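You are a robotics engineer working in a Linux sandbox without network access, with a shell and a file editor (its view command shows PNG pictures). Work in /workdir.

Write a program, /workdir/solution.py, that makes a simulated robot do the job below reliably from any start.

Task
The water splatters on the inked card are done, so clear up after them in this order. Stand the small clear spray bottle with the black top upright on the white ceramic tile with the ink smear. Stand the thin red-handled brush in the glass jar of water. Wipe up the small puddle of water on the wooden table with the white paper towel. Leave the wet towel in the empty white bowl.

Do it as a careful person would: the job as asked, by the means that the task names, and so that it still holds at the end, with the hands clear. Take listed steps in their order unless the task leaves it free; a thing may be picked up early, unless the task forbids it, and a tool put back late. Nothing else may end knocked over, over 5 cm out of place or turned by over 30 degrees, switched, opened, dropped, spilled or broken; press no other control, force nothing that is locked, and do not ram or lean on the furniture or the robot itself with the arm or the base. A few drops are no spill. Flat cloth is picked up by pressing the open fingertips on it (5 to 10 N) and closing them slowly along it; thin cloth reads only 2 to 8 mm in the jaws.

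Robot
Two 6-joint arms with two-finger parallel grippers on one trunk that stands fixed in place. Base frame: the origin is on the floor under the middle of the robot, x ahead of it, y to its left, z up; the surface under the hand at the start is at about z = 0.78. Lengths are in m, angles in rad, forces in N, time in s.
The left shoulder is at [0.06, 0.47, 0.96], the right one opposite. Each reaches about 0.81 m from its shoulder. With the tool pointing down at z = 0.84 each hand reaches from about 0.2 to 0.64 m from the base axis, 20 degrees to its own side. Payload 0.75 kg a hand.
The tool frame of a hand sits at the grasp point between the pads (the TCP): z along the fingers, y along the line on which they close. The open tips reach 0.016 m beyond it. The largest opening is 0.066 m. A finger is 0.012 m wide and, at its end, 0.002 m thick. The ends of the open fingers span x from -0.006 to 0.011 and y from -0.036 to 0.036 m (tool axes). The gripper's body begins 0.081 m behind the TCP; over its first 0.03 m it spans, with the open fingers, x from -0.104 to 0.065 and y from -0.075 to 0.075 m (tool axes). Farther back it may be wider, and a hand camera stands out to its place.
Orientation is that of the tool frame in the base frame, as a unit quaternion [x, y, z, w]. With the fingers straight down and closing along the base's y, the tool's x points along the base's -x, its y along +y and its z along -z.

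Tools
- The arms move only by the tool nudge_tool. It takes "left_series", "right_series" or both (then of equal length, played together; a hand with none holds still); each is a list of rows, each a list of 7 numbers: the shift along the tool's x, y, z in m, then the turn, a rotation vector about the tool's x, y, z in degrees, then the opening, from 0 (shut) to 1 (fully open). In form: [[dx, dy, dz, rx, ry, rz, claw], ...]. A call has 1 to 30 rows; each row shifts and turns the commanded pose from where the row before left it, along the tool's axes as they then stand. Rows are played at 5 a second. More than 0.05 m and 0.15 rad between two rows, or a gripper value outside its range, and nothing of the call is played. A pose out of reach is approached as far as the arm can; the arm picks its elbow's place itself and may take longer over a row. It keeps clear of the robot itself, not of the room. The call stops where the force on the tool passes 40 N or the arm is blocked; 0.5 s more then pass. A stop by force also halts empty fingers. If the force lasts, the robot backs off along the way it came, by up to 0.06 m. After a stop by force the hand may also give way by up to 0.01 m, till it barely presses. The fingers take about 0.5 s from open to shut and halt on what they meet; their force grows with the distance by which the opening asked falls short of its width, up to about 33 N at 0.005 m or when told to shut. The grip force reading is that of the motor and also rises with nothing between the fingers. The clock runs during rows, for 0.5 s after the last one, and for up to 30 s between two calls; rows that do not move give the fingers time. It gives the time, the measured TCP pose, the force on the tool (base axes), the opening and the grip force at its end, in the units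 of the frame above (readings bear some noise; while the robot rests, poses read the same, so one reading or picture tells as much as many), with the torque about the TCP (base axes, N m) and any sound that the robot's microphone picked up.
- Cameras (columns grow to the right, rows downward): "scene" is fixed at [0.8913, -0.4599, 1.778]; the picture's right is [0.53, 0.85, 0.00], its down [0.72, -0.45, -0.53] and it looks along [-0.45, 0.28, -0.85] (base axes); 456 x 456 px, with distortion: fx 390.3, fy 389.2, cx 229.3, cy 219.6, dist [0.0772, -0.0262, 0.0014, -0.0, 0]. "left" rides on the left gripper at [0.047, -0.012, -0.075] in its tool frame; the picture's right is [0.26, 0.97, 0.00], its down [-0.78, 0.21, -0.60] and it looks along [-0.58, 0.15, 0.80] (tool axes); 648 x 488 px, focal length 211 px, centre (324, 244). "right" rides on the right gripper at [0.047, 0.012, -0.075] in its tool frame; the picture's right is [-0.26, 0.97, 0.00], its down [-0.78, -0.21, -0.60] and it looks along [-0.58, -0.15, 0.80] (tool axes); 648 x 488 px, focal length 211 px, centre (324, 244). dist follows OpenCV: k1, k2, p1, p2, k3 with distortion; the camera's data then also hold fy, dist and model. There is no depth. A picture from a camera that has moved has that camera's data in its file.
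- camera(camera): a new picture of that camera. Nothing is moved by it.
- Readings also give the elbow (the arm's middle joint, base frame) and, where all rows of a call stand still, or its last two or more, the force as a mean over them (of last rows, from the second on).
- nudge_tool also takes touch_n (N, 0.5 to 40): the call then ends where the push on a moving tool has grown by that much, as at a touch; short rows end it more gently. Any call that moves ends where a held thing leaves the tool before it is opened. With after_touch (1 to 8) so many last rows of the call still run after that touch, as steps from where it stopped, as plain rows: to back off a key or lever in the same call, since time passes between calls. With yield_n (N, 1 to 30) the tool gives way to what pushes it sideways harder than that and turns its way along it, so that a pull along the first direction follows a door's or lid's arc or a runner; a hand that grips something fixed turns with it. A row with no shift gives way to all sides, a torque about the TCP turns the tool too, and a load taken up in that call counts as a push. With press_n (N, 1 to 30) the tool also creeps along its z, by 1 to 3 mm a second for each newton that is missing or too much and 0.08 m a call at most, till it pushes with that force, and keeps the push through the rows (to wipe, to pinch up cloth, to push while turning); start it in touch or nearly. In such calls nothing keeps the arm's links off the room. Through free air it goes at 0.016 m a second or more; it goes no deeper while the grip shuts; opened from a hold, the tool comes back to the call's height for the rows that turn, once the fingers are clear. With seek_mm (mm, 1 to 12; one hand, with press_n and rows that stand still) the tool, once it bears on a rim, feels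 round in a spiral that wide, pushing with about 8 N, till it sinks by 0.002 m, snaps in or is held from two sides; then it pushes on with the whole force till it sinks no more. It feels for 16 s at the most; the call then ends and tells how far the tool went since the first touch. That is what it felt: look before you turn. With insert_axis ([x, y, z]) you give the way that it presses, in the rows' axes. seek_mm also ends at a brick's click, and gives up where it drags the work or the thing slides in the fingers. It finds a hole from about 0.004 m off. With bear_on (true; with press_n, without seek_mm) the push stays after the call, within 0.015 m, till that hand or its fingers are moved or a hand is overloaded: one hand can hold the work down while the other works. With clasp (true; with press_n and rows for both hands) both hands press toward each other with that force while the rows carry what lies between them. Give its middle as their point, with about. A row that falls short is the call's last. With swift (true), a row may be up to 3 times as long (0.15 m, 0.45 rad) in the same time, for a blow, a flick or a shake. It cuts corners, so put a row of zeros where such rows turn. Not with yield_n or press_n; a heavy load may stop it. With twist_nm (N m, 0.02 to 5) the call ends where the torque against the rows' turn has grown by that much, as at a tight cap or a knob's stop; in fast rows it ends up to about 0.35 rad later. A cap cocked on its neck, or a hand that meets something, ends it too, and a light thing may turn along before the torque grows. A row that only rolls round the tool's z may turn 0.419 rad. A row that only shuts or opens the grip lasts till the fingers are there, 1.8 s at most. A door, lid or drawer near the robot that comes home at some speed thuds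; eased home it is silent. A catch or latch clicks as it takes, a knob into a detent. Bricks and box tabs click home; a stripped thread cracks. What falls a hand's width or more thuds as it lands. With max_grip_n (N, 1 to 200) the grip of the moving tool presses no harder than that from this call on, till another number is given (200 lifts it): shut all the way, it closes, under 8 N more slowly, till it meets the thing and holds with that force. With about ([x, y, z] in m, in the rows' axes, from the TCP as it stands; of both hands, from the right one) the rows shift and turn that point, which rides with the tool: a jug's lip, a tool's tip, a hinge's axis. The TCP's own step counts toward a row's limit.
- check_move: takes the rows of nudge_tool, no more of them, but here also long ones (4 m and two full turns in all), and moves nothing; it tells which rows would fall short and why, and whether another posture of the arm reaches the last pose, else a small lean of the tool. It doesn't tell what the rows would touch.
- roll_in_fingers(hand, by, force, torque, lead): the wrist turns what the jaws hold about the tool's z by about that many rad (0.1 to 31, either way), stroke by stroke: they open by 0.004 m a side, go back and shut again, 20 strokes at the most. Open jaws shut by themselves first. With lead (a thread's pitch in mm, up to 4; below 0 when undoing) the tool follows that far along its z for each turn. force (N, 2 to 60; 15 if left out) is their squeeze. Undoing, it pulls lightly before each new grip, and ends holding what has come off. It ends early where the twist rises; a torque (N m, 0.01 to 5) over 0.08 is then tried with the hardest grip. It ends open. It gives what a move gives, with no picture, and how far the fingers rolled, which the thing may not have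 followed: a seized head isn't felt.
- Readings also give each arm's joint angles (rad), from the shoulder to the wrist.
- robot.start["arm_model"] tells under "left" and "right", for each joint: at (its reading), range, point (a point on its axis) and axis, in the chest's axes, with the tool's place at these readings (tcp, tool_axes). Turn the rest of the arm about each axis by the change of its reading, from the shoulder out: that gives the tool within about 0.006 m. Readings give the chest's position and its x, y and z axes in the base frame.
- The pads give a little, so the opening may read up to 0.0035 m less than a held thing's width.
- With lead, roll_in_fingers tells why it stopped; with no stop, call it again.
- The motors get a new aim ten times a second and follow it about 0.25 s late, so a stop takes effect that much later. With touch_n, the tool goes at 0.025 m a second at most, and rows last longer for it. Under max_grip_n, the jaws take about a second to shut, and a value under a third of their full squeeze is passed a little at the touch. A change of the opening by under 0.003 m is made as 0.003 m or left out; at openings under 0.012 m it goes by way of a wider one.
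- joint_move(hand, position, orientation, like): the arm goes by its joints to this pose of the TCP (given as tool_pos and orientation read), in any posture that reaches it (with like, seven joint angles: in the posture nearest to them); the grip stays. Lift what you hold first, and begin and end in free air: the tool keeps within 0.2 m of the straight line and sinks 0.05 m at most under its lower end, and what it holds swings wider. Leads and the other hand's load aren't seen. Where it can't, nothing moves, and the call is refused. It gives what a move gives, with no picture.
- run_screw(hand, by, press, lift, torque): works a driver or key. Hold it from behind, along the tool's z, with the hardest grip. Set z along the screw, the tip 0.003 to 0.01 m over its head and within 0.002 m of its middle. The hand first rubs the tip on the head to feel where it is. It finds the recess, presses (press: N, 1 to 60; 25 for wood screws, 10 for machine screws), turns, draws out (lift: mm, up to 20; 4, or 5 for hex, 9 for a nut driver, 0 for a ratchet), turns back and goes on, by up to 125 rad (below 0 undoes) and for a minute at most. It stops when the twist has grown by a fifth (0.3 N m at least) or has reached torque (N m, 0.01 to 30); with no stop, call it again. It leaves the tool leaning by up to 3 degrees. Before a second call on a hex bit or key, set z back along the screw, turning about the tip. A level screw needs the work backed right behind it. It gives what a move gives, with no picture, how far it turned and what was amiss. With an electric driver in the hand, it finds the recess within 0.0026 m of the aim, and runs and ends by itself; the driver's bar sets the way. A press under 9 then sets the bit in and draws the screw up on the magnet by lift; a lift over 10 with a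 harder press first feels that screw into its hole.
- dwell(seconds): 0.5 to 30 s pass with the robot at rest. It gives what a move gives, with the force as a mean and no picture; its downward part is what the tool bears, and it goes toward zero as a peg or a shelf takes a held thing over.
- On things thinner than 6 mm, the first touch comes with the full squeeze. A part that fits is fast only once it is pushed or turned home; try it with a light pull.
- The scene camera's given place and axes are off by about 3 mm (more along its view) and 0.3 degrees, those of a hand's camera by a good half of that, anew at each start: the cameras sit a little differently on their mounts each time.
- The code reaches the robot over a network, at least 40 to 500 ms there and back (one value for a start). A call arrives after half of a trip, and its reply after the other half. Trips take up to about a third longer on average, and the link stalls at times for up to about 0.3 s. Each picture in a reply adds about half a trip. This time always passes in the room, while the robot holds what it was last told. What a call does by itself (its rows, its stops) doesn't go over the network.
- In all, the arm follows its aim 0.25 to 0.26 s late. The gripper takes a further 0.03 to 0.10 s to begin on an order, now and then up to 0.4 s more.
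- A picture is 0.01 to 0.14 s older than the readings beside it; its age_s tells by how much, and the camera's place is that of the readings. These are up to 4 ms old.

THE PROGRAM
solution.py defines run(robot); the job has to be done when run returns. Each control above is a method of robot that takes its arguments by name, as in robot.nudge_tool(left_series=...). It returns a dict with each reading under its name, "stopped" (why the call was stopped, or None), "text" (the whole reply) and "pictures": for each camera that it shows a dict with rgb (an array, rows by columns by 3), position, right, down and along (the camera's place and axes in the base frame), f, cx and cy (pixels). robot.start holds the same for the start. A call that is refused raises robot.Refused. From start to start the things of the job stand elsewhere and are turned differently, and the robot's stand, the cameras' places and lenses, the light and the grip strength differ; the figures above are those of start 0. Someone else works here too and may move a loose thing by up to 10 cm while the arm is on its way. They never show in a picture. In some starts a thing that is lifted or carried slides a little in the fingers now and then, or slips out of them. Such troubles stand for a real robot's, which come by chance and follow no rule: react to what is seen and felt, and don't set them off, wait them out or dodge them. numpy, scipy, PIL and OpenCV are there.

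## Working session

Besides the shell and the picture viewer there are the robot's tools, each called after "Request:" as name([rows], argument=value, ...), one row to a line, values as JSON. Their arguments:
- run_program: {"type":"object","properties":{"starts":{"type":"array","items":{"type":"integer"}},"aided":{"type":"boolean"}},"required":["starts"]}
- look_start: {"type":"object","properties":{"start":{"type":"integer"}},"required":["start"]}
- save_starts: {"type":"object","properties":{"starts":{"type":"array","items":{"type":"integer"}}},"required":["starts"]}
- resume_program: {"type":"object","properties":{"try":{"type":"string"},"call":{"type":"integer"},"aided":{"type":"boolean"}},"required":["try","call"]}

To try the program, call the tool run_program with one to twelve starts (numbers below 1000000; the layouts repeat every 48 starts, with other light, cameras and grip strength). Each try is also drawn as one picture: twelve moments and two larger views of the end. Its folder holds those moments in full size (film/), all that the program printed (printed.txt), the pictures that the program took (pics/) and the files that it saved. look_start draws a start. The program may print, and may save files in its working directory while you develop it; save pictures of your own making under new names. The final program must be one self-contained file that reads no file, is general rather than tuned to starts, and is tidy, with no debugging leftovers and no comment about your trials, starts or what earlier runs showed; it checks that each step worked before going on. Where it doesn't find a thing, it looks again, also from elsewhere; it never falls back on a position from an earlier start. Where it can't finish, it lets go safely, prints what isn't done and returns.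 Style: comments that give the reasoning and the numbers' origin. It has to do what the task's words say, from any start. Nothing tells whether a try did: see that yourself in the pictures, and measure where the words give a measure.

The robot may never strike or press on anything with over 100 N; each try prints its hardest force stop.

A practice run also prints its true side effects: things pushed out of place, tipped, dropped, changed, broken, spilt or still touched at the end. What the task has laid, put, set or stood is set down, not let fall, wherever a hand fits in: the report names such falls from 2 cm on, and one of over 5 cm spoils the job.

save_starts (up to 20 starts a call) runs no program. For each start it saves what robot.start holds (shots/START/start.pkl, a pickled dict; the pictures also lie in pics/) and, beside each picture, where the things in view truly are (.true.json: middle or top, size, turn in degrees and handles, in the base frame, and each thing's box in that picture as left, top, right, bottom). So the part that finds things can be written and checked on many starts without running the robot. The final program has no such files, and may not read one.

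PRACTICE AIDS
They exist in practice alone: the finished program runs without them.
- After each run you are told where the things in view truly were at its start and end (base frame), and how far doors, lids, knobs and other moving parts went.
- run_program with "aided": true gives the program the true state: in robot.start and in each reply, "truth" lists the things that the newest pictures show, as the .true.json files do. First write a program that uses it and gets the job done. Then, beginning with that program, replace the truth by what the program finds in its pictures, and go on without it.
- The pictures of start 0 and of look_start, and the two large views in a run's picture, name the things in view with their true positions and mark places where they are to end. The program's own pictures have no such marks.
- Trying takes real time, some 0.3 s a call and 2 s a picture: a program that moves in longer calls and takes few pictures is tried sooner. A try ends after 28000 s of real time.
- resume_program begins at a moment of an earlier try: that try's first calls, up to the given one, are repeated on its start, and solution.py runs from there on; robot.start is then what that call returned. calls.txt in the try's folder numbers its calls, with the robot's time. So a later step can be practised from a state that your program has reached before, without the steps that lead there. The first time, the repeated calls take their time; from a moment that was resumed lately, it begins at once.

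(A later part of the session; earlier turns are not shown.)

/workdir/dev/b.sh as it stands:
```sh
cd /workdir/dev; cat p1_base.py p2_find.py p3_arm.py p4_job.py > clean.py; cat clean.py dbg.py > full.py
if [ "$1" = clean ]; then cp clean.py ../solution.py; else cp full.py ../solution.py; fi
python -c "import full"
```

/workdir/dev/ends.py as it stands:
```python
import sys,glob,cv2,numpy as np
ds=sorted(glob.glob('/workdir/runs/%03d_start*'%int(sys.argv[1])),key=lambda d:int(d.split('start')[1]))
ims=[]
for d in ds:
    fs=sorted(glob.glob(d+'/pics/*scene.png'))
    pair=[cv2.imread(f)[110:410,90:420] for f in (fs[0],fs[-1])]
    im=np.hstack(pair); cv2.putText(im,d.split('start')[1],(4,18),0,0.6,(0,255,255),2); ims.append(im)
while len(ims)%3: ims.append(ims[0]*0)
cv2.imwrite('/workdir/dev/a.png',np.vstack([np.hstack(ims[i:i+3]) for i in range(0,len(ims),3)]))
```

View /workdir/runs/029_start628/film.png

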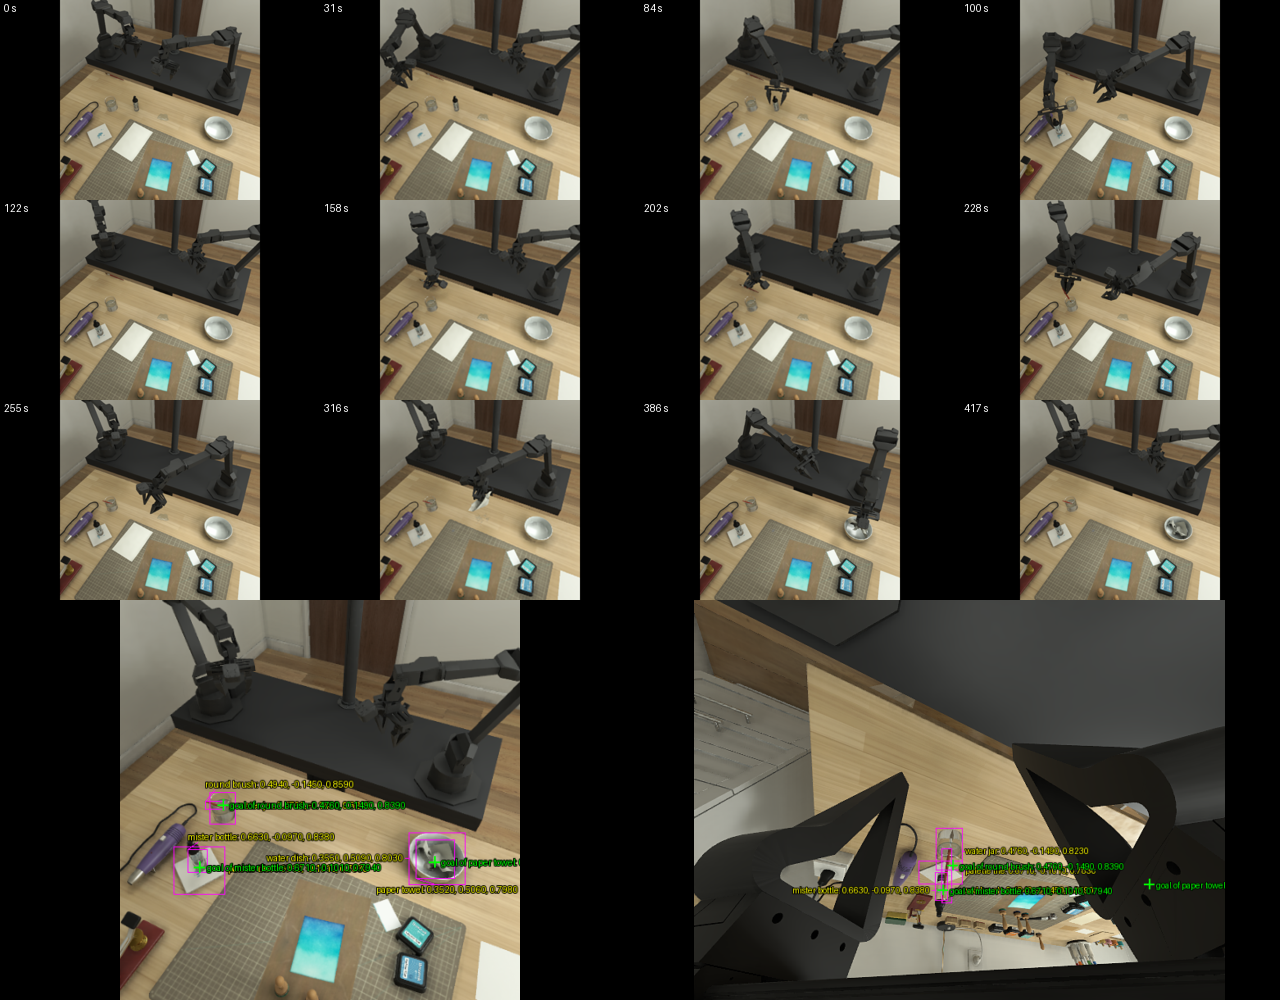

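View /workdir/runs/029_start634/film.png

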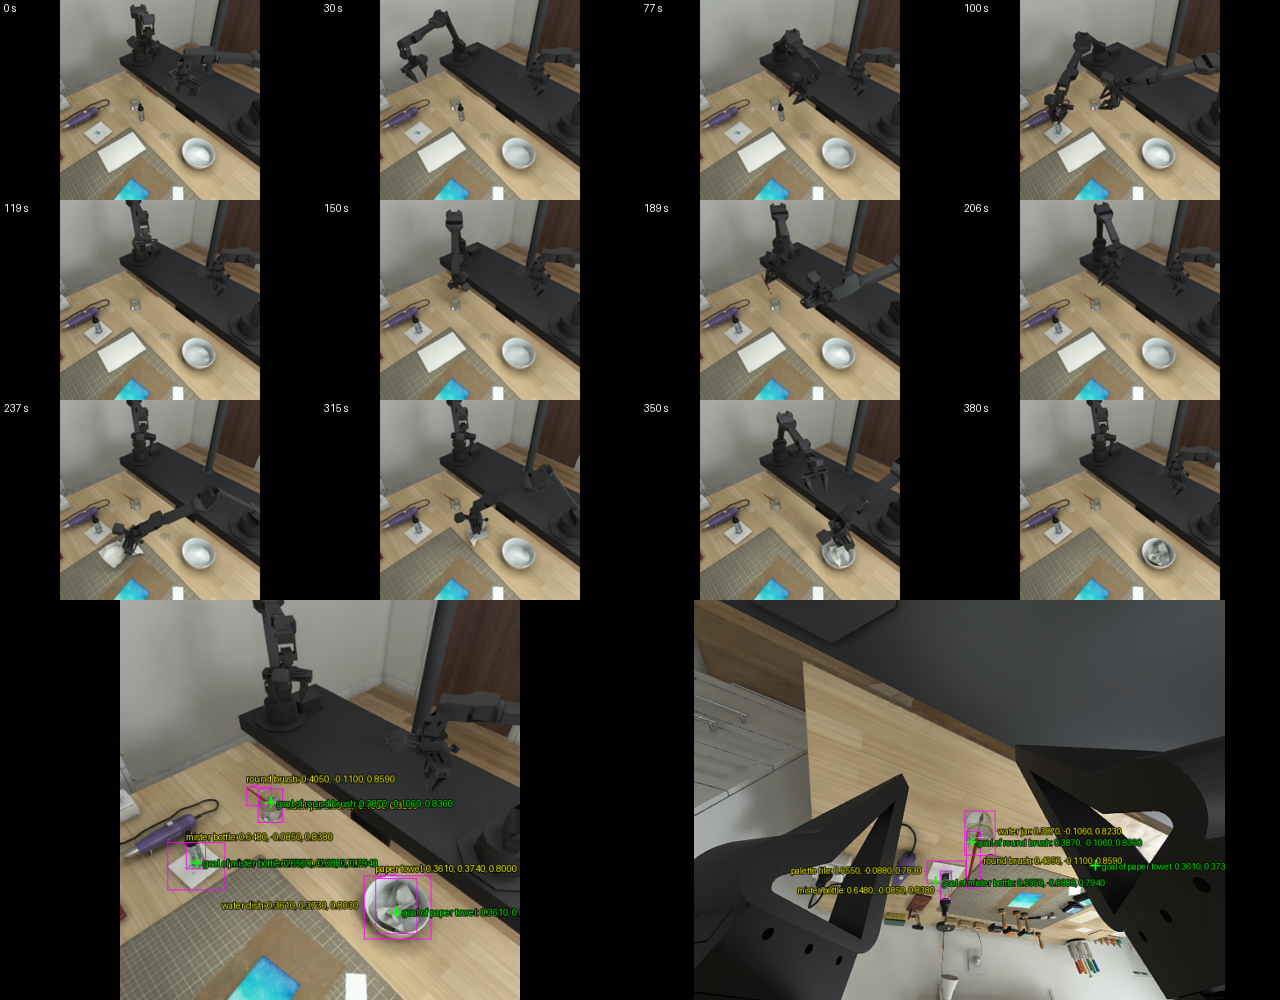

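Request:
run_program(starts=[659,660,661,662,663,664,665,666,667,668,669,670])

```text
start 659: the program ran to its end; ended at 348 s after 168 calls; force stops 0; side effects: none; picture: runs/030_start659/film.png
truly, at the start (base frame, m): mister bottle middle [0.42, 0.0, 0.831], turned -90.0 degrees; palette tile middle [0.639, -0.112, 0.783], turned 91.0 degrees; round brush middle [0.308, -0.371, 0.784], turned -52.0 degrees; water jar middle [0.354, -0.147, 0.823], turned 100.0 degrees; paper towel middle [0.62, 0.096, 0.784], its own corners [[0.525, 0.174, 0.785], [0.512, 0.037, 0.784], [0.716, 0.017, 0.785], [0.729, 0.154, 0.787]], 100% lying open; water dish middle [0.366, 0.453, 0.803], turned 76.0 degrees; spray button middle [0.42, 0.0, 0.904], slid to -0.0 (shut 0.0, open 0.006); spray top middle [0.42, 0.0, 0.843], turned -90.0 degrees; heat tool switch middle [0.65, -0.23, 0.834], slid to 0.0 (shut 0.0, open 0.012); heat tool middle [0.687, -0.23, 0.805], turned -90.0 degrees
truly, at the end (base frame, m): mister bottle middle [0.626, -0.11, 0.838], turned -99.0 degrees; palette tile middle [0.639, -0.112, 0.783], turned 91.0 degrees; round brush middle [0.373, -0.148, 0.859], turned 177.0 degrees; water jar middle [0.354, -0.147, 0.823], turned 100.0 degrees; paper towel middle [0.369, 0.454, 0.794], its own corners [[0.321, 0.407, 0.811], [0.405, 0.476, 0.789], [0.419, 0.486, 0.788], [0.323, 0.504, 0.806]], 30% lying open; water dish middle [0.366, 0.453, 0.803], turned 76.0 degrees
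truly, parts that move: spray button slides from 0 (shut) to 6 (open) mm: -0 at the start, -0 to -0 on the way, -0 at the end; heat tool switch slides from 0 (shut) to 12 (open) mm: 0 at the start, 0 to 0 on the way, 0 at the end; embossing press lever turns from -18 (shut) to 0 (open) degrees: -18 at the start, -18 to -18 on the way, -18 at the end

start 660: the program ran to its end; ended at 352 s after 170 calls; force stops 0; side effects: none; picture: runs/030_start660/film.png
truly, at the start (base frame, m): mister bottle middle [0.42, -0.05, 0.831], turned -90.0 degrees; palette tile middle [0.738, -0.119, 0.783], turned 13.0 degrees; round brush middle [0.299, -0.248, 0.784], turned -51.0 degrees; water jar middle [0.435, -0.32, 0.823], turned 85.0 degrees; paper towel middle [0.62, 0.046, 0.784], its own corners [[0.525, 0.124, 0.785], [0.512, -0.013, 0.784], [0.716, -0.032, 0.785], [0.729, 0.105, 0.787]], 100% lying open; water dish middle [0.345, 0.451, 0.803], turned -138.0 degrees; spray button middle [0.42, -0.05, 0.904], slid to -0.0 (shut 0.0, open 0.006); spray top middle [0.42, -0.05, 0.843], turned -90.0 degrees
truly, at the end (base frame, m): mister bottle middle [0.719, -0.117, 0.838], turned 175.0 degrees; palette tile middle [0.738, -0.119, 0.783], turned 12.0 degrees; round brush middle [0.437, -0.301, 0.859], turned -113.0 degrees; water jar middle [0.435, -0.32, 0.823], turned 85.0 degrees; paper towel middle [0.338, 0.454, 0.797], its own corners [[0.344, 0.388, 0.816], [0.387, 0.437, 0.826], [0.338, 0.492, 0.796], [0.299, 0.455, 0.787]], 29% lying open; water dish middle [0.345, 0.451, 0.803], turned -138.0 degrees
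truly, parts that move: spray button slides from 0 (shut) to 6 (open) mm: -0 at the start, -0 to -0 on the way, -0 at the end; heat tool switch slides from 0 (shut) to 12 (open) mm: 0 at the start, 0 to 0 on the way, 0 at the end; embossing press lever turns from -18 (shut) to 0 (open) degrees: -18 at the start, -18 to -18 on the way, -18 at the end

start 661: the program ran to its end; ended at 402 s after 169 calls; force stops 0; side effects: none; picture: runs/030_start661/film.png
truly, at the start (base frame, m): mister bottle middle [0.42, 0.0, 0.831], turned -90.0 degrees; palette tile middle [0.601, -0.074, 0.783], turned 161.0 degrees; round brush middle [0.34, -0.179, 0.784], turned 85.0 degrees; water jar middle [0.43, -0.219, 0.823], turned -151.0 degrees; paper towel middle [0.62, 0.096, 0.784], its own corners [[0.525, 0.174, 0.785], [0.512, 0.037, 0.784], [0.716, 0.018, 0.785], [0.729, 0.155, 0.787]], 100% lying open; water dish middle [0.281, 0.333, 0.803], turned 107.0 degrees; spray button middle [0.42, 0.0, 0.904], slid to -0.0 (shut 0.0, open 0.006); spray top middle [0.42, 0.0, 0.843], turned -90.0 degrees
truly, at the end (base frame, m): mister bottle middle [0.599, -0.075, 0.838], turned -96.0 degrees; palette tile middle [0.601, -0.074, 0.783], turned 161.0 degrees; round brush middle [0.447, -0.212, 0.859], turned -168.0 degrees; water jar middle [0.43, -0.219, 0.823], turned -151.0 degrees; paper towel middle [0.274, 0.334, 0.799], its own corners [[0.203, 0.3, 0.837], [0.302, 0.293, 0.785], [0.334, 0.365, 0.81], [0.264, 0.355, 0.788]], 31% lying open; water dish middle [0.281, 0.333, 0.803], turned 108.0 degrees
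truly, parts that move: spray button slides from 0 (shut) to 6 (open) mm: -0 at the start, -0 to -0 on the way, -0 at the end; heat tool switch slides from 0 (shut) to 12 (open) mm: 0 at the start, 0 to 0 on the way, 0 at the end; embossing press lever turns from -18 (shut) to 0 (open) degrees: -18 at the start, -18 to -18 on the way, -18 at the end

start 662: the program ran to its end; ended at 383 s after 170 calls; force stops 0; side effects: none; picture: runs/030_start662/film.png
truly, at the start (base frame, m): mister bottle middle [0.42, -0.2, 0.831], turned -90.0 degrees; palette tile middle [0.554, -0.27, 0.783], turned 77.0 degrees; round brush middle [0.317, -0.324, 0.784], turned -50.0 degrees; water jar middle [0.429, -0.383, 0.823], turned -77.0 degrees; paper towel middle [0.62, -0.104, 0.784], its own corners [[0.525, -0.026, 0.785], [0.512, -0.163, 0.784], [0.716, -0.183, 0.785], [0.729, -0.046, 0.787]], 100% lying open; water dish middle [0.297, 0.222, 0.803], turned 36.0 degrees; spray button middle [0.42, -0.2, 0.904], slid to -0.0 (shut 0.0, open 0.006); spray top middle [0.42, -0.2, 0.843], turned -90.0 degrees; heat tool switch middle [0.65, -0.43, 0.834], slid to 0.0 (shut 0.0, open 0.012); heat tool middle [0.687, -0.43, 0.805], turned -90.0 degrees; heat tool cord middle [0.722, -0.548, 0.807]
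truly, at the end (base frame, m): mister bottle middle [0.554, -0.266, 0.838], turned -162.0 degrees; palette tile middle [0.554, -0.27, 0.783], turned 77.0 degrees; round brush middle [0.435, -0.365, 0.859], turned -118.0 degrees; water jar middle [0.429, -0.383, 0.823], turned -77.0 degrees; paper towel middle [0.295, 0.219, 0.795], its own corners [[0.228, 0.224, 0.814], [0.271, 0.166, 0.785], [0.366, 0.204, 0.816], [0.336, 0.276, 0.807]], 41% lying open; water dish middle [0.297, 0.222, 0.803], turned 36.0 degrees; spray button middle [0.554, -0.266, 0.911], slid to -0.0 (shut 0.0, open 0.006); spray top middle [0.554, -0.266, 0.85], turned -162.0 degrees
truly, parts that move: spray button slides from 0 (shut) to 6 (open) mm: -0 at the start, -0 to -0 on the way, -0 at the end; heat tool switch slides from 0 (shut) to 12 (open) mm: 0 at the start, 0 to 0 on the way, 0 at the end; embossing press lever turns from -18 (shut) to 0 (open) degrees: -18 at the start, -18 to -18 on the way, -18 at the end

start 663: the program ran to its end; ended at 395 s after 197 calls; force stops 0; side effects: none; picture: runs/030_start663/film.png
truly, at the start (base frame, m): mister bottle middle [0.42, 0.05, 0.831], turned -90.0 degrees; palette tile middle [0.558, -0.076, 0.783], turned 87.0 degrees; round brush middle [0.258, -0.31, 0.784], turned 42.0 degrees; water jar middle [0.401, -0.082, 0.823], turned 91.0 degrees; paper towel middle [0.62, 0.146, 0.784], its own corners [[0.525, 0.224, 0.785], [0.512, 0.087, 0.784], [0.716, 0.068, 0.785], [0.729, 0.205, 0.787]], 100% lying open; water dish middle [0.286, 0.548, 0.803], turned 27.0 degrees; spray button middle [0.42, 0.05, 0.904], slid to -0.0 (shut 0.0, open 0.006); spray top middle [0.42, 0.05, 0.843],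 turned -90.0 degrees; card offcut middle [0.566, 0.487, 0.783], its own corners [[0.578, 0.531, 0.783], [0.522, 0.475, 0.783], [0.554, 0.443, 0.783], [0.61, 0.5, 0.783]], 100% lying open
truly, at the end (base frame, m): mister bottle middle [0.549, -0.075, 0.838], turned -36.0 degrees; palette tile middle [0.558, -0.076, 0.783], turned 87.0 degrees; round brush middle [0.393, -0.065, 0.859], turned -74.0 degrees; water jar middle [0.401, -0.082, 0.823], turned 91.0 degrees; paper towel middle [0.288, 0.55, 0.8], its own corners [[0.27, 0.485, 0.835], [0.329, 0.532, 0.795], [0.334, 0.602, 0.83], [0.248, 0.559, 0.79]], 32% lying open; water dish middle [0.286, 0.548, 0.803], turned 27.0 degrees; spray button middle [0.549, -0.075, 0.911], slid to -0.0 (shut 0.0, open 0.006)
truly, parts that move: spray button slides from 0 (shut) to 6 (open) mm: -0 at the start, -0 to -0 on the way, -0 at the end; heat tool switch slides from 0 (shut) to 12 (open) mm: 0 at the start, 0 to 0 on the way, 0 at the end; embossing press lever turns from -18 (shut) to 0 (open) degrees: -18 at the start, -18 to -18 on the way, -18 at the end

start 664: the program ran to its end; ended at 529 s after 278 calls; force stops 1, the hardest at 40 N; side effects: none; picture: runs/030_start664/film.png
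truly, at the start (base frame, m): mister bottle middle [0.42, 0.05, 0.831], turned -90.0 degrees; palette tile middle [0.618, -0.03, 0.783], turned -113.0 degrees; round brush middle [0.233, -0.133, 0.784], turned -73.0 degrees; water jar middle [0.437, -0.186, 0.823], turned -83.0 degrees; paper towel middle [0.62, 0.146, 0.784], its own corners [[0.525, 0.224, 0.785], [0.512, 0.087, 0.784], [0.716, 0.068, 0.785], [0.729, 0.205, 0.787]], 100% lying open; water dish middle [0.336, 0.57, 0.803], turned 125.0 degrees; spray button middle [0.42, 0.05, 0.904], slid to -0.0 (shut 0.0, open 0.006); spray top middle [0.42, 0.05, 0.843], turned -90.0 degrees; heat tool switch middle [0.65, -0.18, 0.834], slid to 0.0 (shut 0.0, open 0.012)
truly, at the end (base frame, m): mister bottle middle [0.622, -0.025, 0.838], turned -72.0 degrees; palette tile middle [0.618, -0.03, 0.783], turned -113.0 degrees; round brush middle [0.456, -0.188, 0.859], turned 172.0 degrees; water jar middle [0.437, -0.186, 0.823], turned -83.0 degrees; paper towel middle [0.343, 0.567, 0.794], its own corners [[0.347, 0.538, 0.815], [0.4, 0.568, 0.807], [0.324, 0.582, 0.801], [0.305, 0.55, 0.811]], 18% lying open; water dish middle [0.336, 0.57, 0.803], turned 125.0 degrees
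truly, parts that move: spray button slides from 0 (shut) to 6 (open) mm: -0 at the start, -0 to -0 on the way, -0 at the end; heat tool switch slides from 0 (shut) to 12 (open) mm: 0 at the start, 0 to 0 on the way, 0 at the end; embossing press lever turns from -18 (shut) to 0 (open) degrees: -18 at the start, -18 to -18 on the way, -18 at the end
Trouble: stopped in row 1 (right hand): the force on the tool passed its limit at 40 N (the readings are from after the stop); the commanded pose is now the measured one
Trouble: stopped in row 2 (left hand): the held thing left the tool; the commanded pose is now the measured one
Trouble: stopped in row 5 (left hand): the held thing left the tool; the commanded pose is now the measured one
Trouble: stopped in row 5 (left hand): the held thing left the tool; the commanded pose is now the measured one

start 665: the program ran to its end; ended at 439 s after 199 calls; force stops 0; side effects: none; picture: runs/030_start665/film.png
truly, at the start (base frame, m): mister bottle middle [0.42, -0.2, 0.831], turned -90.0 degrees; palette tile middle [0.728, -0.295, 0.783], turned -150.0 degrees; round brush middle [0.242, -0.383, 0.784], turned -70.0 degrees; water jar middle [0.488, -0.274, 0.823], turned -159.0 degrees; paper towel middle [0.62, -0.104, 0.784], its own corners [[0.525, -0.026, 0.785], [0.512, -0.163, 0.784], [0.716, -0.182, 0.785], [0.729, -0.045, 0.787]], 100% lying open; water dish middle [0.372, 0.308, 0.803], turned -75.0 degrees; spray button middle [0.42, -0.2, 0.904], slid to -0.0 (shut 0.0, open 0.006); spray top middle [0.42, -0.2, 0.843], turned -90.0 degrees; card offcut middle [0.566, 0.237, 0.783], its own corners [[0.578, 0.281, 0.783], [0.522, 0.225, 0.783], [0.554, 0.193, 0.783], [0.61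, 0.25, 0.783]], 100% lying open
truly, at the end (base frame, m): mister bottle middle [0.724, -0.285, 0.838], turned -78.0 degrees; palette tile middle [0.728, -0.295, 0.783], turned -150.0 degrees; round brush middle [0.491, -0.255, 0.859], turned -111.0 degrees; water jar middle [0.488, -0.274, 0.823], turned -159.0 degrees; paper towel middle [0.378, 0.315, 0.795], its own corners [[0.317, 0.341, 0.797], [0.362, 0.266, 0.794], [0.433, 0.279, 0.805], [0.432, 0.327, 0.792]], 30% lying open; water dish middle [0.372, 0.308, 0.803], turned -75.0 degrees
truly, parts that move: spray button slides from 0 (shut) to 6 (open) mm: -0 at the start, -0 to -0 on the way, -0 at the end; heat tool switch slides from 0 (shut) to 12 (open) mm: 0 at the start, 0 to 0 on the way, 0 at the end; embossing press lever turns from -18 (shut) to 0 (open) degrees: -18 at the start, -18 to -18 on the way, -18 at the end

start 666: the program ran to its end; ended at 350 s after 170 calls; force stops 0; side effects: none; picture: runs/030_start666/film.png
truly, at the start (base frame, m): mister bottle middle [0.42, -0.2, 0.831], turned -90.0 degrees; palette tile middle [0.665, -0.275, 0.783], turned -92.0 degrees; round brush middle [0.274, -0.347, 0.784], turned 86.0 degrees; water jar middle [0.483, -0.317, 0.823], turned -25.0 degrees; paper towel middle [0.62, -0.104, 0.784], its own corners [[0.525, -0.026, 0.785], [0.512, -0.163, 0.784], [0.716, -0.182, 0.785], [0.729, -0.045, 0.787]], 100% lying open; water dish middle [0.398, 0.155, 0.803], turned 96.0 degrees; spray button middle [0.42, -0.2, 0.904], slid to -0.0 (shut 0.0, open 0.006); spray top middle [0.42, -0.2, 0.843], turned -90.0 degrees; card offcut middle [0.566, 0.237, 0.783], its own corners [[0.578, 0.281, 0.783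], [0.522, 0.225, 0.783], [0.554, 0.193, 0.783], [0.61, 0.25, 0.783]], 100% lying open
truly, at the end (base frame, m): mister bottle middle [0.658, -0.264, 0.838], turned -84.0 degrees; palette tile middle [0.665, -0.275, 0.783], turned -92.0 degrees; round brush middle [0.501, -0.322, 0.859], turned 159.0 degrees; water jar middle [0.483, -0.317, 0.823], turned -25.0 degrees; paper towel middle [0.391, 0.155, 0.795], its own corners [[0.338, 0.183, 0.804], [0.369, 0.111, 0.788], [0.456, 0.114, 0.819], [0.411, 0.209, 0.785]], 33% lying open; water dish middle [0.398, 0.155, 0.803], turned 96.0 degrees
truly, parts that move: spray button slides from 0 (shut) to 6 (open) mm: -0 at the start, -0 to -0 on the way, -0 at the end; heat tool switch slides from 0 (shut) to 12 (open) mm: 0 at the start, 0 to 0 on the way, 0 at the end; embossing press lever turns from -18 (shut) to 0 (open) degrees: -18 at the start, -18 to -18 on the way, -18 at the end

start 667: the program ran to its end; ended at 384 s after 173 calls; force stops 0; side effects: none; picture: runs/030_start667/film.png
truly, at the start (base frame, m): mister bottle middle [0.42, 0.0, 0.831], turned -90.0 degrees; palette tile middle [0.579, -0.106, 0.783], turned -106.0 degrees; round brush middle [0.277, -0.325, 0.784], turned 127.0 degrees; water jar middle [0.42, -0.127, 0.823], turned 68.0 degrees; paper towel middle [0.62, 0.096, 0.784], its own corners [[0.525, 0.174, 0.785], [0.512, 0.037, 0.784], [0.716, 0.018, 0.785], [0.729, 0.155, 0.787]], 100% lying open; water dish middle [0.357, 0.486, 0.803], turned 150.0 degrees; spray button middle [0.42, 0.0, 0.904], slid to -0.0 (shut 0.0, open 0.006); spray top middle [0.42, 0.0, 0.843], turned -90.0 degrees
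truly, at the end (base frame, m): mister bottle middle [0.576, -0.103, 0.838], turned -37.0 degrees; palette tile middle [0.579, -0.106, 0.783], turned -106.0 degrees; round brush middle [0.438, -0.121, 0.859], turned -161.0 degrees; water jar middle [0.42, -0.127, 0.823], turned 68.0 degrees; paper towel middle [0.359, 0.486, 0.801], its own corners [[0.321, 0.421, 0.833], [0.4, 0.47, 0.785], [0.404, 0.531, 0.799], [0.341, 0.509, 0.785]], 26% lying open; water dish middle [0.357, 0.486, 0.803], turned 150.0 degrees
truly, parts that move: spray button slides from 0 (shut) to 6 (open) mm: -0 at the start, -0 to -0 on the way, -0 at the end; heat tool switch slides from 0 (shut) to 12 (open) mm: 0 at the start, 0 to 0 on the way, 0 at the end; embossing press lever turns from -18 (shut) to 0 (open) degrees: -18 at the start, -18 to -18 on the way, -18 at the end

start 668: the program ran to its end; ended at 427 s after 199 calls; force stops 0; side effects: none; picture: runs/030_start668/film.png
truly, at the start (base frame, m): mister bottle middle [0.42, -0.2, 0.831], turned -90.0 degrees; palette tile middle [0.692, -0.3, 0.783], turned -72.0 degrees; round brush middle [0.307, -0.385, 0.784], turned 177.0 degrees; water jar middle [0.416, -0.316, 0.823], turned 40.0 degrees; paper towel middle [0.62, -0.104, 0.784], its own corners [[0.525, -0.026, 0.785], [0.512, -0.163, 0.784], [0.716, -0.182, 0.785], [0.729, -0.045, 0.787]], 100% lying open; water dish middle [0.35, 0.324, 0.803], turned -91.0 degrees; spray button middle [0.42, -0.2, 0.904], slid to -0.0 (shut 0.0, open 0.006); spray top middle [0.42, -0.2, 0.843], turned -90.0 degrees; card offcut middle [0.566, 0.237, 0.783], its own corners [[0.578, 0.281, 0.783], [0.522, 0.225, 0.783], [0.554, 0.193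, 0.783], [0.61, 0.25, 0.783]], 100% lying open; heat tool switch middle [0.65, -0.43, 0.834], slid to 0.0 (shut 0.0, open 0.012)
truly, at the end (base frame, m): mister bottle middle [0.692, -0.29, 0.838], turned -75.0 degrees; palette tile middle [0.692, -0.3, 0.783], turned -72.0 degrees; round brush middle [0.424, -0.299, 0.859], turned -125.0 degrees; water jar middle [0.416, -0.316, 0.823], turned 40.0 degrees; paper towel middle [0.351, 0.324, 0.797], its own corners [[0.308, 0.302, 0.785], [0.379, 0.258, 0.824], [0.412, 0.335, 0.804], [0.347, 0.394, 0.816]], 35% lying open; water dish middle [0.35, 0.324, 0.803], turned -91.0 degrees
truly, parts that move: spray button slides from 0 (shut) to 6 (open) mm: -0 at the start, -0 to -0 on the way, -0 at the end; heat tool switch slides from 0 (shut) to 12 (open) mm: 0 at the start, 0 to 0 on the way, 0 at the end; embossing press lever turns from -18 (shut) to 0 (open) degrees: -18 at the start, -18 to -18 on the way, -18 at the end

start 669: the program ran to its end; ended at 425 s after 220 calls; force stops 0; side effects: none; picture: runs/030_start669/film.png
truly, at the start (base frame, m): mister bottle middle [0.42, -0.2, 0.831], turned -90.0 degrees; palette tile middle [0.643, -0.297, 0.783], turned 38.0 degrees; round brush middle [0.264, -0.429, 0.784], turned 87.0 degrees; water jar middle [0.396, -0.3, 0.823], turned 88.0 degrees; paper towel middle [0.62, -0.104, 0.784], its own corners [[0.525, -0.026, 0.785], [0.512, -0.163, 0.784], [0.716, -0.182, 0.785], [0.729, -0.045, 0.787]], 100% lying open; water dish middle [0.341, 0.297, 0.803], turned -151.0 degrees; spray button middle [0.42, -0.2, 0.904], slid to -0.0 (shut 0.0, open 0.006); spray top middle [0.42, -0.2, 0.843], turned -90.0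 degrees; card offcut middle [0.566, 0.237, 0.783], its own corners [[0.578, 0.281, 0.783], [0.522, 0.225, 0.783], [0.554, 0.193, 0.783], [0.61, 0.25, 0.783]], 100% lying open
truly, at the end (base frame, m): mister bottle middle [0.629, -0.295, 0.838], turned -25.0 degrees; palette tile middle [0.643, -0.297, 0.783], turned 38.0 degrees; round brush middle [0.414, -0.305, 0.859], turned 158.0 degrees; water jar middle [0.396, -0.3, 0.823], turned 88.0 degrees; paper towel middle [0.334, 0.303, 0.796], its own corners [[0.289, 0.296, 0.796], [0.351, 0.234, 0.785], [0.406, 0.319, 0.814], [0.313, 0.363, 0.825]], 36% lying open; water dish middle [0.341, 0.297, 0.803], turned -151.0 degrees
truly, parts that move: spray button slides from 0 (shut) to 6 (open) mm: -0 at the start, -0 to -0 on the way, -0 at the end; embossing press lever turns from -18 (shut) to 0 (open) degrees: -18 at the start, -18 to -18 on the way, -18 at the end; heat tool switch slides from 0 (shut) to 12 (open) mm: 0 at the start, 0 to 0 on the way, 0 at the end
Trouble: the brush is no longer where it was

start 670: the program ran to its end; ended at 393 s after 193 calls; force stops 0; side effects: none; picture: runs/030_start670/film.png
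truly, at the start (base frame, m): mister bottle middle [0.42, 0.05, 0.831], turned -90.0 degrees; palette tile middle [0.613, -0.03, 0.783], turned 11.0 degrees; round brush middle [0.322, -0.161, 0.784], turned 123.0 degrees; water jar middle [0.447, -0.13, 0.823], turned -156.0 degrees; paper towel middle [0.62, 0.146, 0.784], its own corners [[0.525, 0.224, 0.785], [0.512, 0.087, 0.784], [0.716, 0.068, 0.785], [0.729, 0.205, 0.787]], 100% lying open; water dish middle [0.391, 0.451, 0.803], turned 168.0 degrees; spray button middle [0.42, 0.05, 0.904], slid to -0.0 (shut 0.0, open 0.006); spray top middle [0.42, 0.05, 0.843], turned -90.0 degrees; heat tool switch middle [0.65, -0.18, 0.834], slid to 0.0 (shut 0.0, open 0.012); heat tool middle [0.687, -0.18, 0.805], turned -90.0 degrees
truly, at the end (base frame, m): mister bottle middle [0.606, -0.026, 0.838], turned -94.0 degrees; palette tile middle [0.613, -0.03, 0.783], turned 11.0 degrees; round brush middle [0.452, -0.111, 0.859], turned -119.0 degrees; water jar middle [0.447, -0.13, 0.823], turned -156.0 degrees; paper towel middle [0.382, 0.448, 0.798], its own corners [[0.411, 0.511, 0.792], [0.334, 0.472, 0.786], [0.382, 0.448, 0.785], [0.397, 0.484, 0.786]], 27% lying open; water dish middle [0.391, 0.451, 0.803], turned 168.0 degrees
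truly, parts that move: spray button slides from 0 (shut) to 6 (open) mm: -0 at the start, -0 to -0 on the way, -0 at the end; heat tool switch slides from 0 (shut) to 12 (open) mm: 0 at the start, 0 to 0 on the way, 0 at the end; embossing press lever turns from -18 (shut) to 0 (open) degrees: -18 at the start, -18 to -18 on the way, -18 at the end
Trouble: the brush is not in the jaws
```

```bash
cd /workdir/dev; python ends.py 30; ls ../runs/030_start664; grep -n -i -E "stop|left the" ../runs/030_start664/calls.txt | head; sed -n 1,5p ../runs/030_start664/calls.txt; wc ../runs/030_start664/calls.txt
```

```text
calls.txt
film
film.png
pics
printed.txt
solution.py
1 2.6 s nudge_tool
2 6.2 s nudge_tool
3 6.4 s camera
4 8.8 s nudge_tool
5 8.9 s camera
 278 1112 5900 ../runs/030_start664/calls.txt
```

View /workdir/dev/a.png

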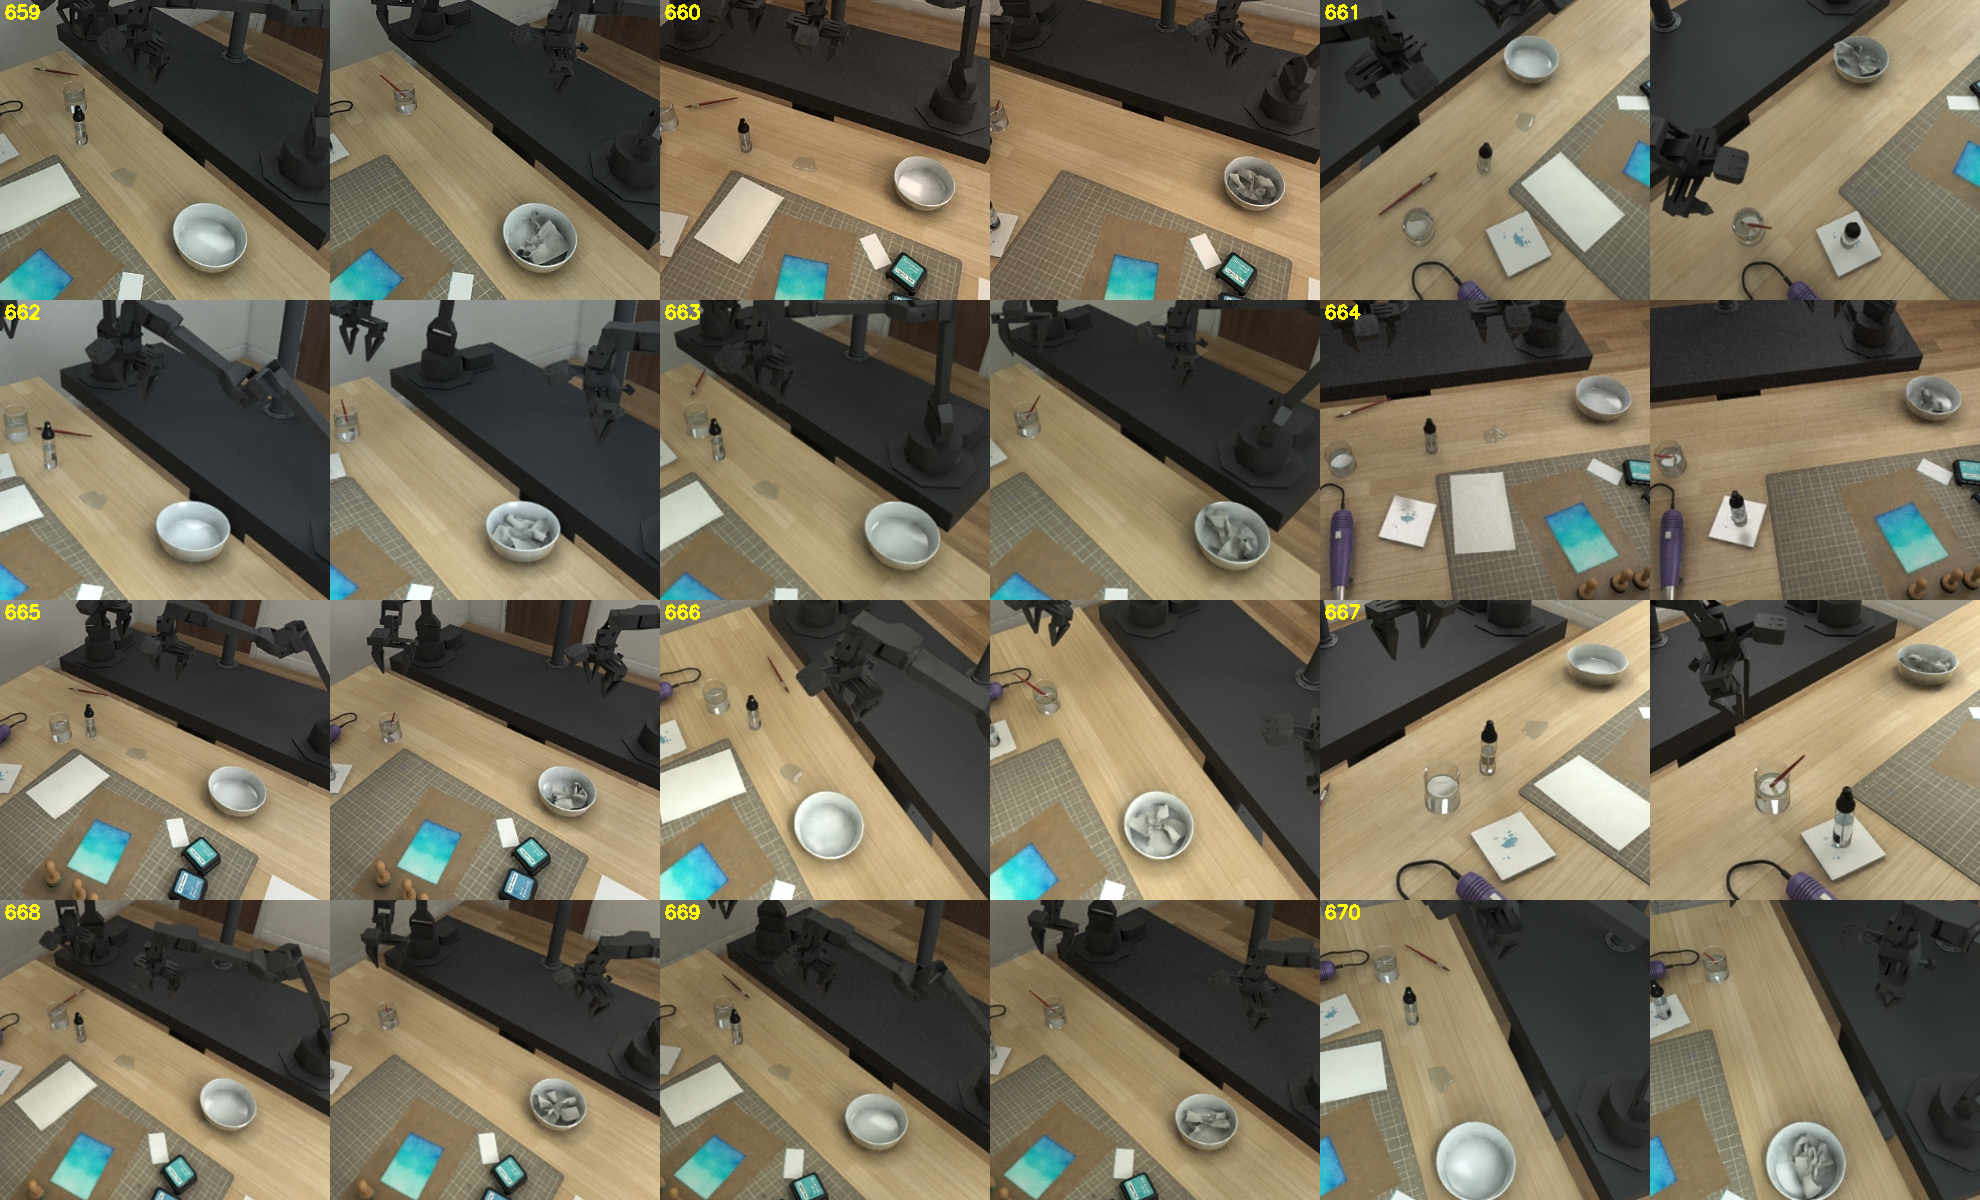

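View /workdir/runs/030_start664/film.png

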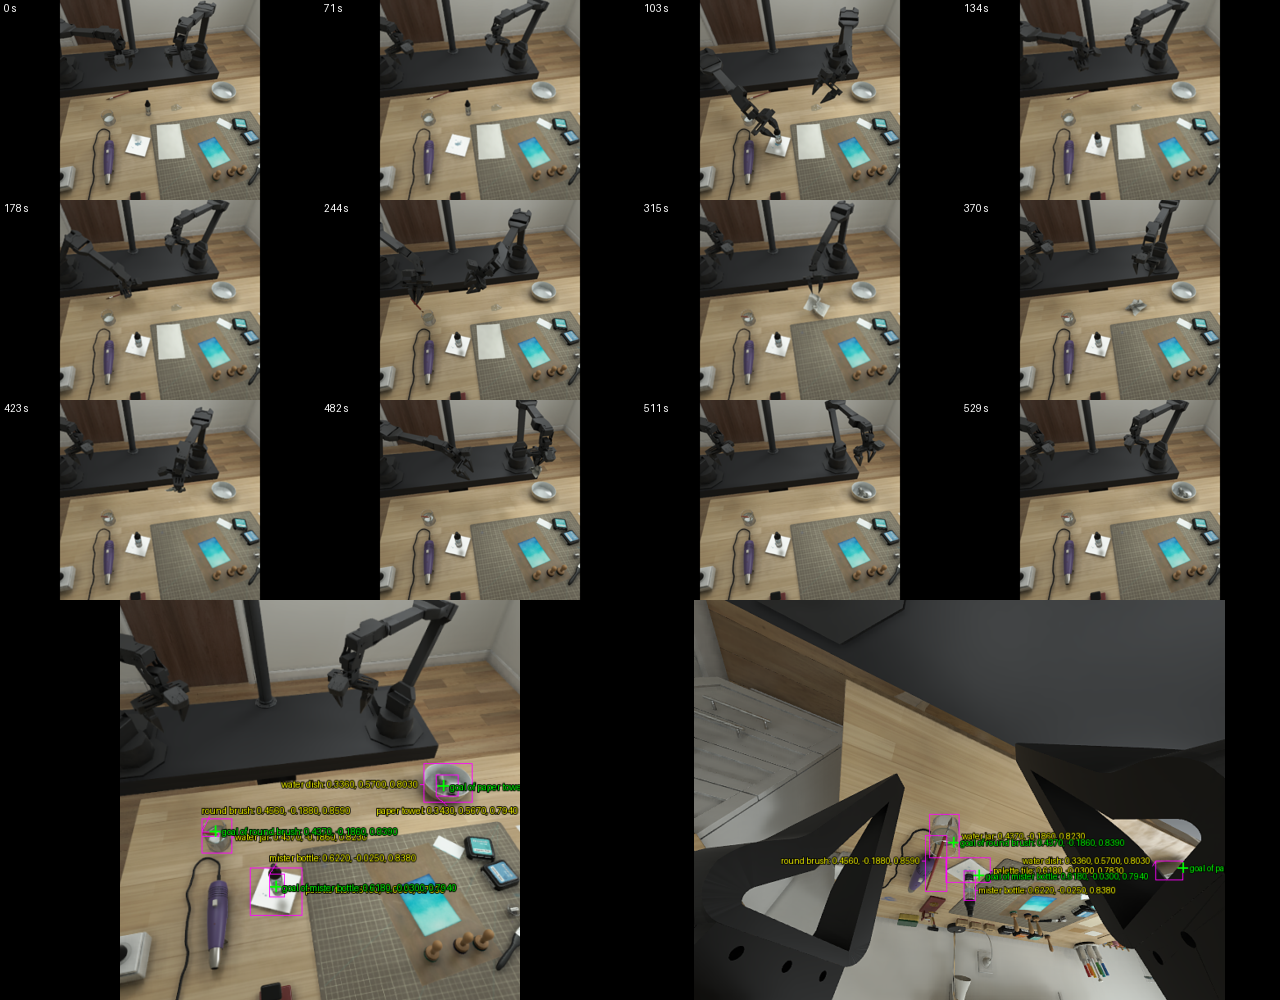

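```bash
cd /workdir/runs/030_start664; cat printed.txt; ls pics | grep png | tr '\n' ' '; echo; sed -n 25,140p calls.txt | sed 's/nudge_tool/n/; s/camera/C/; s/ s / /' | tr '\n' '|'; ls film
```

```text
Trouble: stopped in row 1 (right hand): the force on the tool passed its limit at 40 N (the readings are from after the stop); the commanded pose is now the measured one
Trouble: stopped in row 2 (left hand): the held thing left the tool; the commanded pose is now the measured one
Trouble: stopped in row 5 (left hand): the held thing left the tool; the commanded pose is now the measured one
Trouble: stopped in row 5 (left hand): the held thing left the tool; the commanded pose is now the measured one
000_left.png 000_right.png 000_scene.png 004_left.png 006_left.png 009_left.png 011_left.png 015_right.png 018_right.png 020_right.png 023_right.png 027_left.png 028_scene.png 033_right.png 035_right.png 038_right.png 043_right.png 045_right.png 049_right.png 050_left.png 051_scene.png 053_right.png 054_left.png 055_scene.png 067_right.png 068_scene.png 070_right.png 071_scene.png 075_right.png 078_right.png 080_right.png 095_right.png 096_scene.png 100_right.png 103_right.png 106_right.png 127_right.png 128_scene.png 131_right.png 135_right.png 137_right.png 148_right.png 149_left.png 150_scene.png 152_right.png 153_left.png 154_scene.png 156_right.png 157_left.png 158_scene.png 166_right.png 167_scene.png 170_left.png 171_scene.png 173_left.png 174_scene.png 178_left.png 192_left.png 193_scene.png 197_left.png 209_left.png 210_scene.png 212_left.png 213_scene.png 217_left.png 228_left.png 229_scene.png 231_left.png 232_scene.png 236_left.png 247_left.png 248_scene.png 250_left.png 251_scene.png 255_left.png 281_right.png 282_scene.png 287_left.png 288_right.png 289_scene.png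 291_left.png 292_right.png 293_scene.png 300_left.png 301_scene.png 304_right.png 305_scene.png 307_right.png 308_scene.png 
25 82.5 n|26 82.6 C|27 85.1 n|28 85.2 C|29 87.3 n|30 87.4 C|31 88.9 n|32 91.1 n|33 92.8 n|34 92.9 C|35 96.6 n|36 96.8 C|37 98.6 n|38 102.3 n|39 102.5 C|40 102.7 C|41 103.0 C|42 104.8 n|43 105.0 C|44 105.2 C|45 105.5 C|46 107.5 n|47 108.6 n|48 109.6 n|49 110.7 n|50 112.9 n|51 115.4 n|52 119.0 n|53 120.7 n|54 122.5 n|55 122.7 C|56 123.0 C|57 127.2 n|58 127.3 C|59 127.5 C|60 134.5 n|61 136.1 n|62 136.3 C|63 138.6 n|64 139.4 n|65 139.6 C|66 141.0 n|67 141.2 C|68 142.8 n|69 144.5 n|70 146.1 n|71 147.8 n|72 149.4 n|73 150.5 n|74 151.8 n|75 152.8 n|76 154.7 n|77 157.0 n|78 159.4 n|79 159.6 C|80 159.8 C|81 166.6 n|82 168.3 n|83 168.4 C|84 170.7 n|85 171.6 n|86 171.7 C|87 173.2 n|88 174.0 n|89 174.2 C|90 175.8 n|91 177.5 n|92 179.1 n|93 180.8 n|94 182.9 n|95 183.9 n|96 186.2 n|97 187.3 n|98 188.3 n|99 189.4 n|100 190.4 n|101 191.5 n|102 192.5 n|103 202.0 n|104 204.3 n|105 206.4 n|106 209.3 n|107 209.4 C|108 209.7 C|109 216.2 n|110 217.8 n|111 218.0 C|112 220.2 n|113 221.1 n|114 221.2 C|115 222.7 n|116 222.8 C|117 224.5 n|118 226.2 n|119 227.8 n|120 229.4 n|121 230.7 n|122 232.6 n|123 234.7 n|124 239.9 n|125 243.6 n|126 243.8 C|127 244.0 C|128 244.3 C|129 246.1 n|130 246.3 C|131 246.5 C|132 246.8 C|133 249.4 n|134 249.6 C|135 249.8 C|136 250.1 C|137 252.3 n|138 254.3 n|139 256.6 n|140 260.3 n|00_0s.png
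01_71s.png
02_103s.png
03_134s.png
04_178s.png
05_244s.png
06_315s.png
07_370s.png
08_423s.png
09_482s.png
10_511s.png
11_529s.png
```

```bash
cd /workdir/dev; mkdir -p old8; cp p?_*.py old8/; cp ../solution.py old8/solution_clean.py; sh b.sh; python - <<'E'
import cv2,numpy as np
d='/workdir/runs/030_start664/pics/'
ims=[cv2.imread(d+n) for n in ('075_right.png','078_right.png','080_right.png','100_right.png','103_right.png','106_right.png')]
cv2.imwrite('a.png',np.vstack([np.hstack(ims[:3]),np.hstack(ims[3:])]))
E
```

```text
(no output)
```

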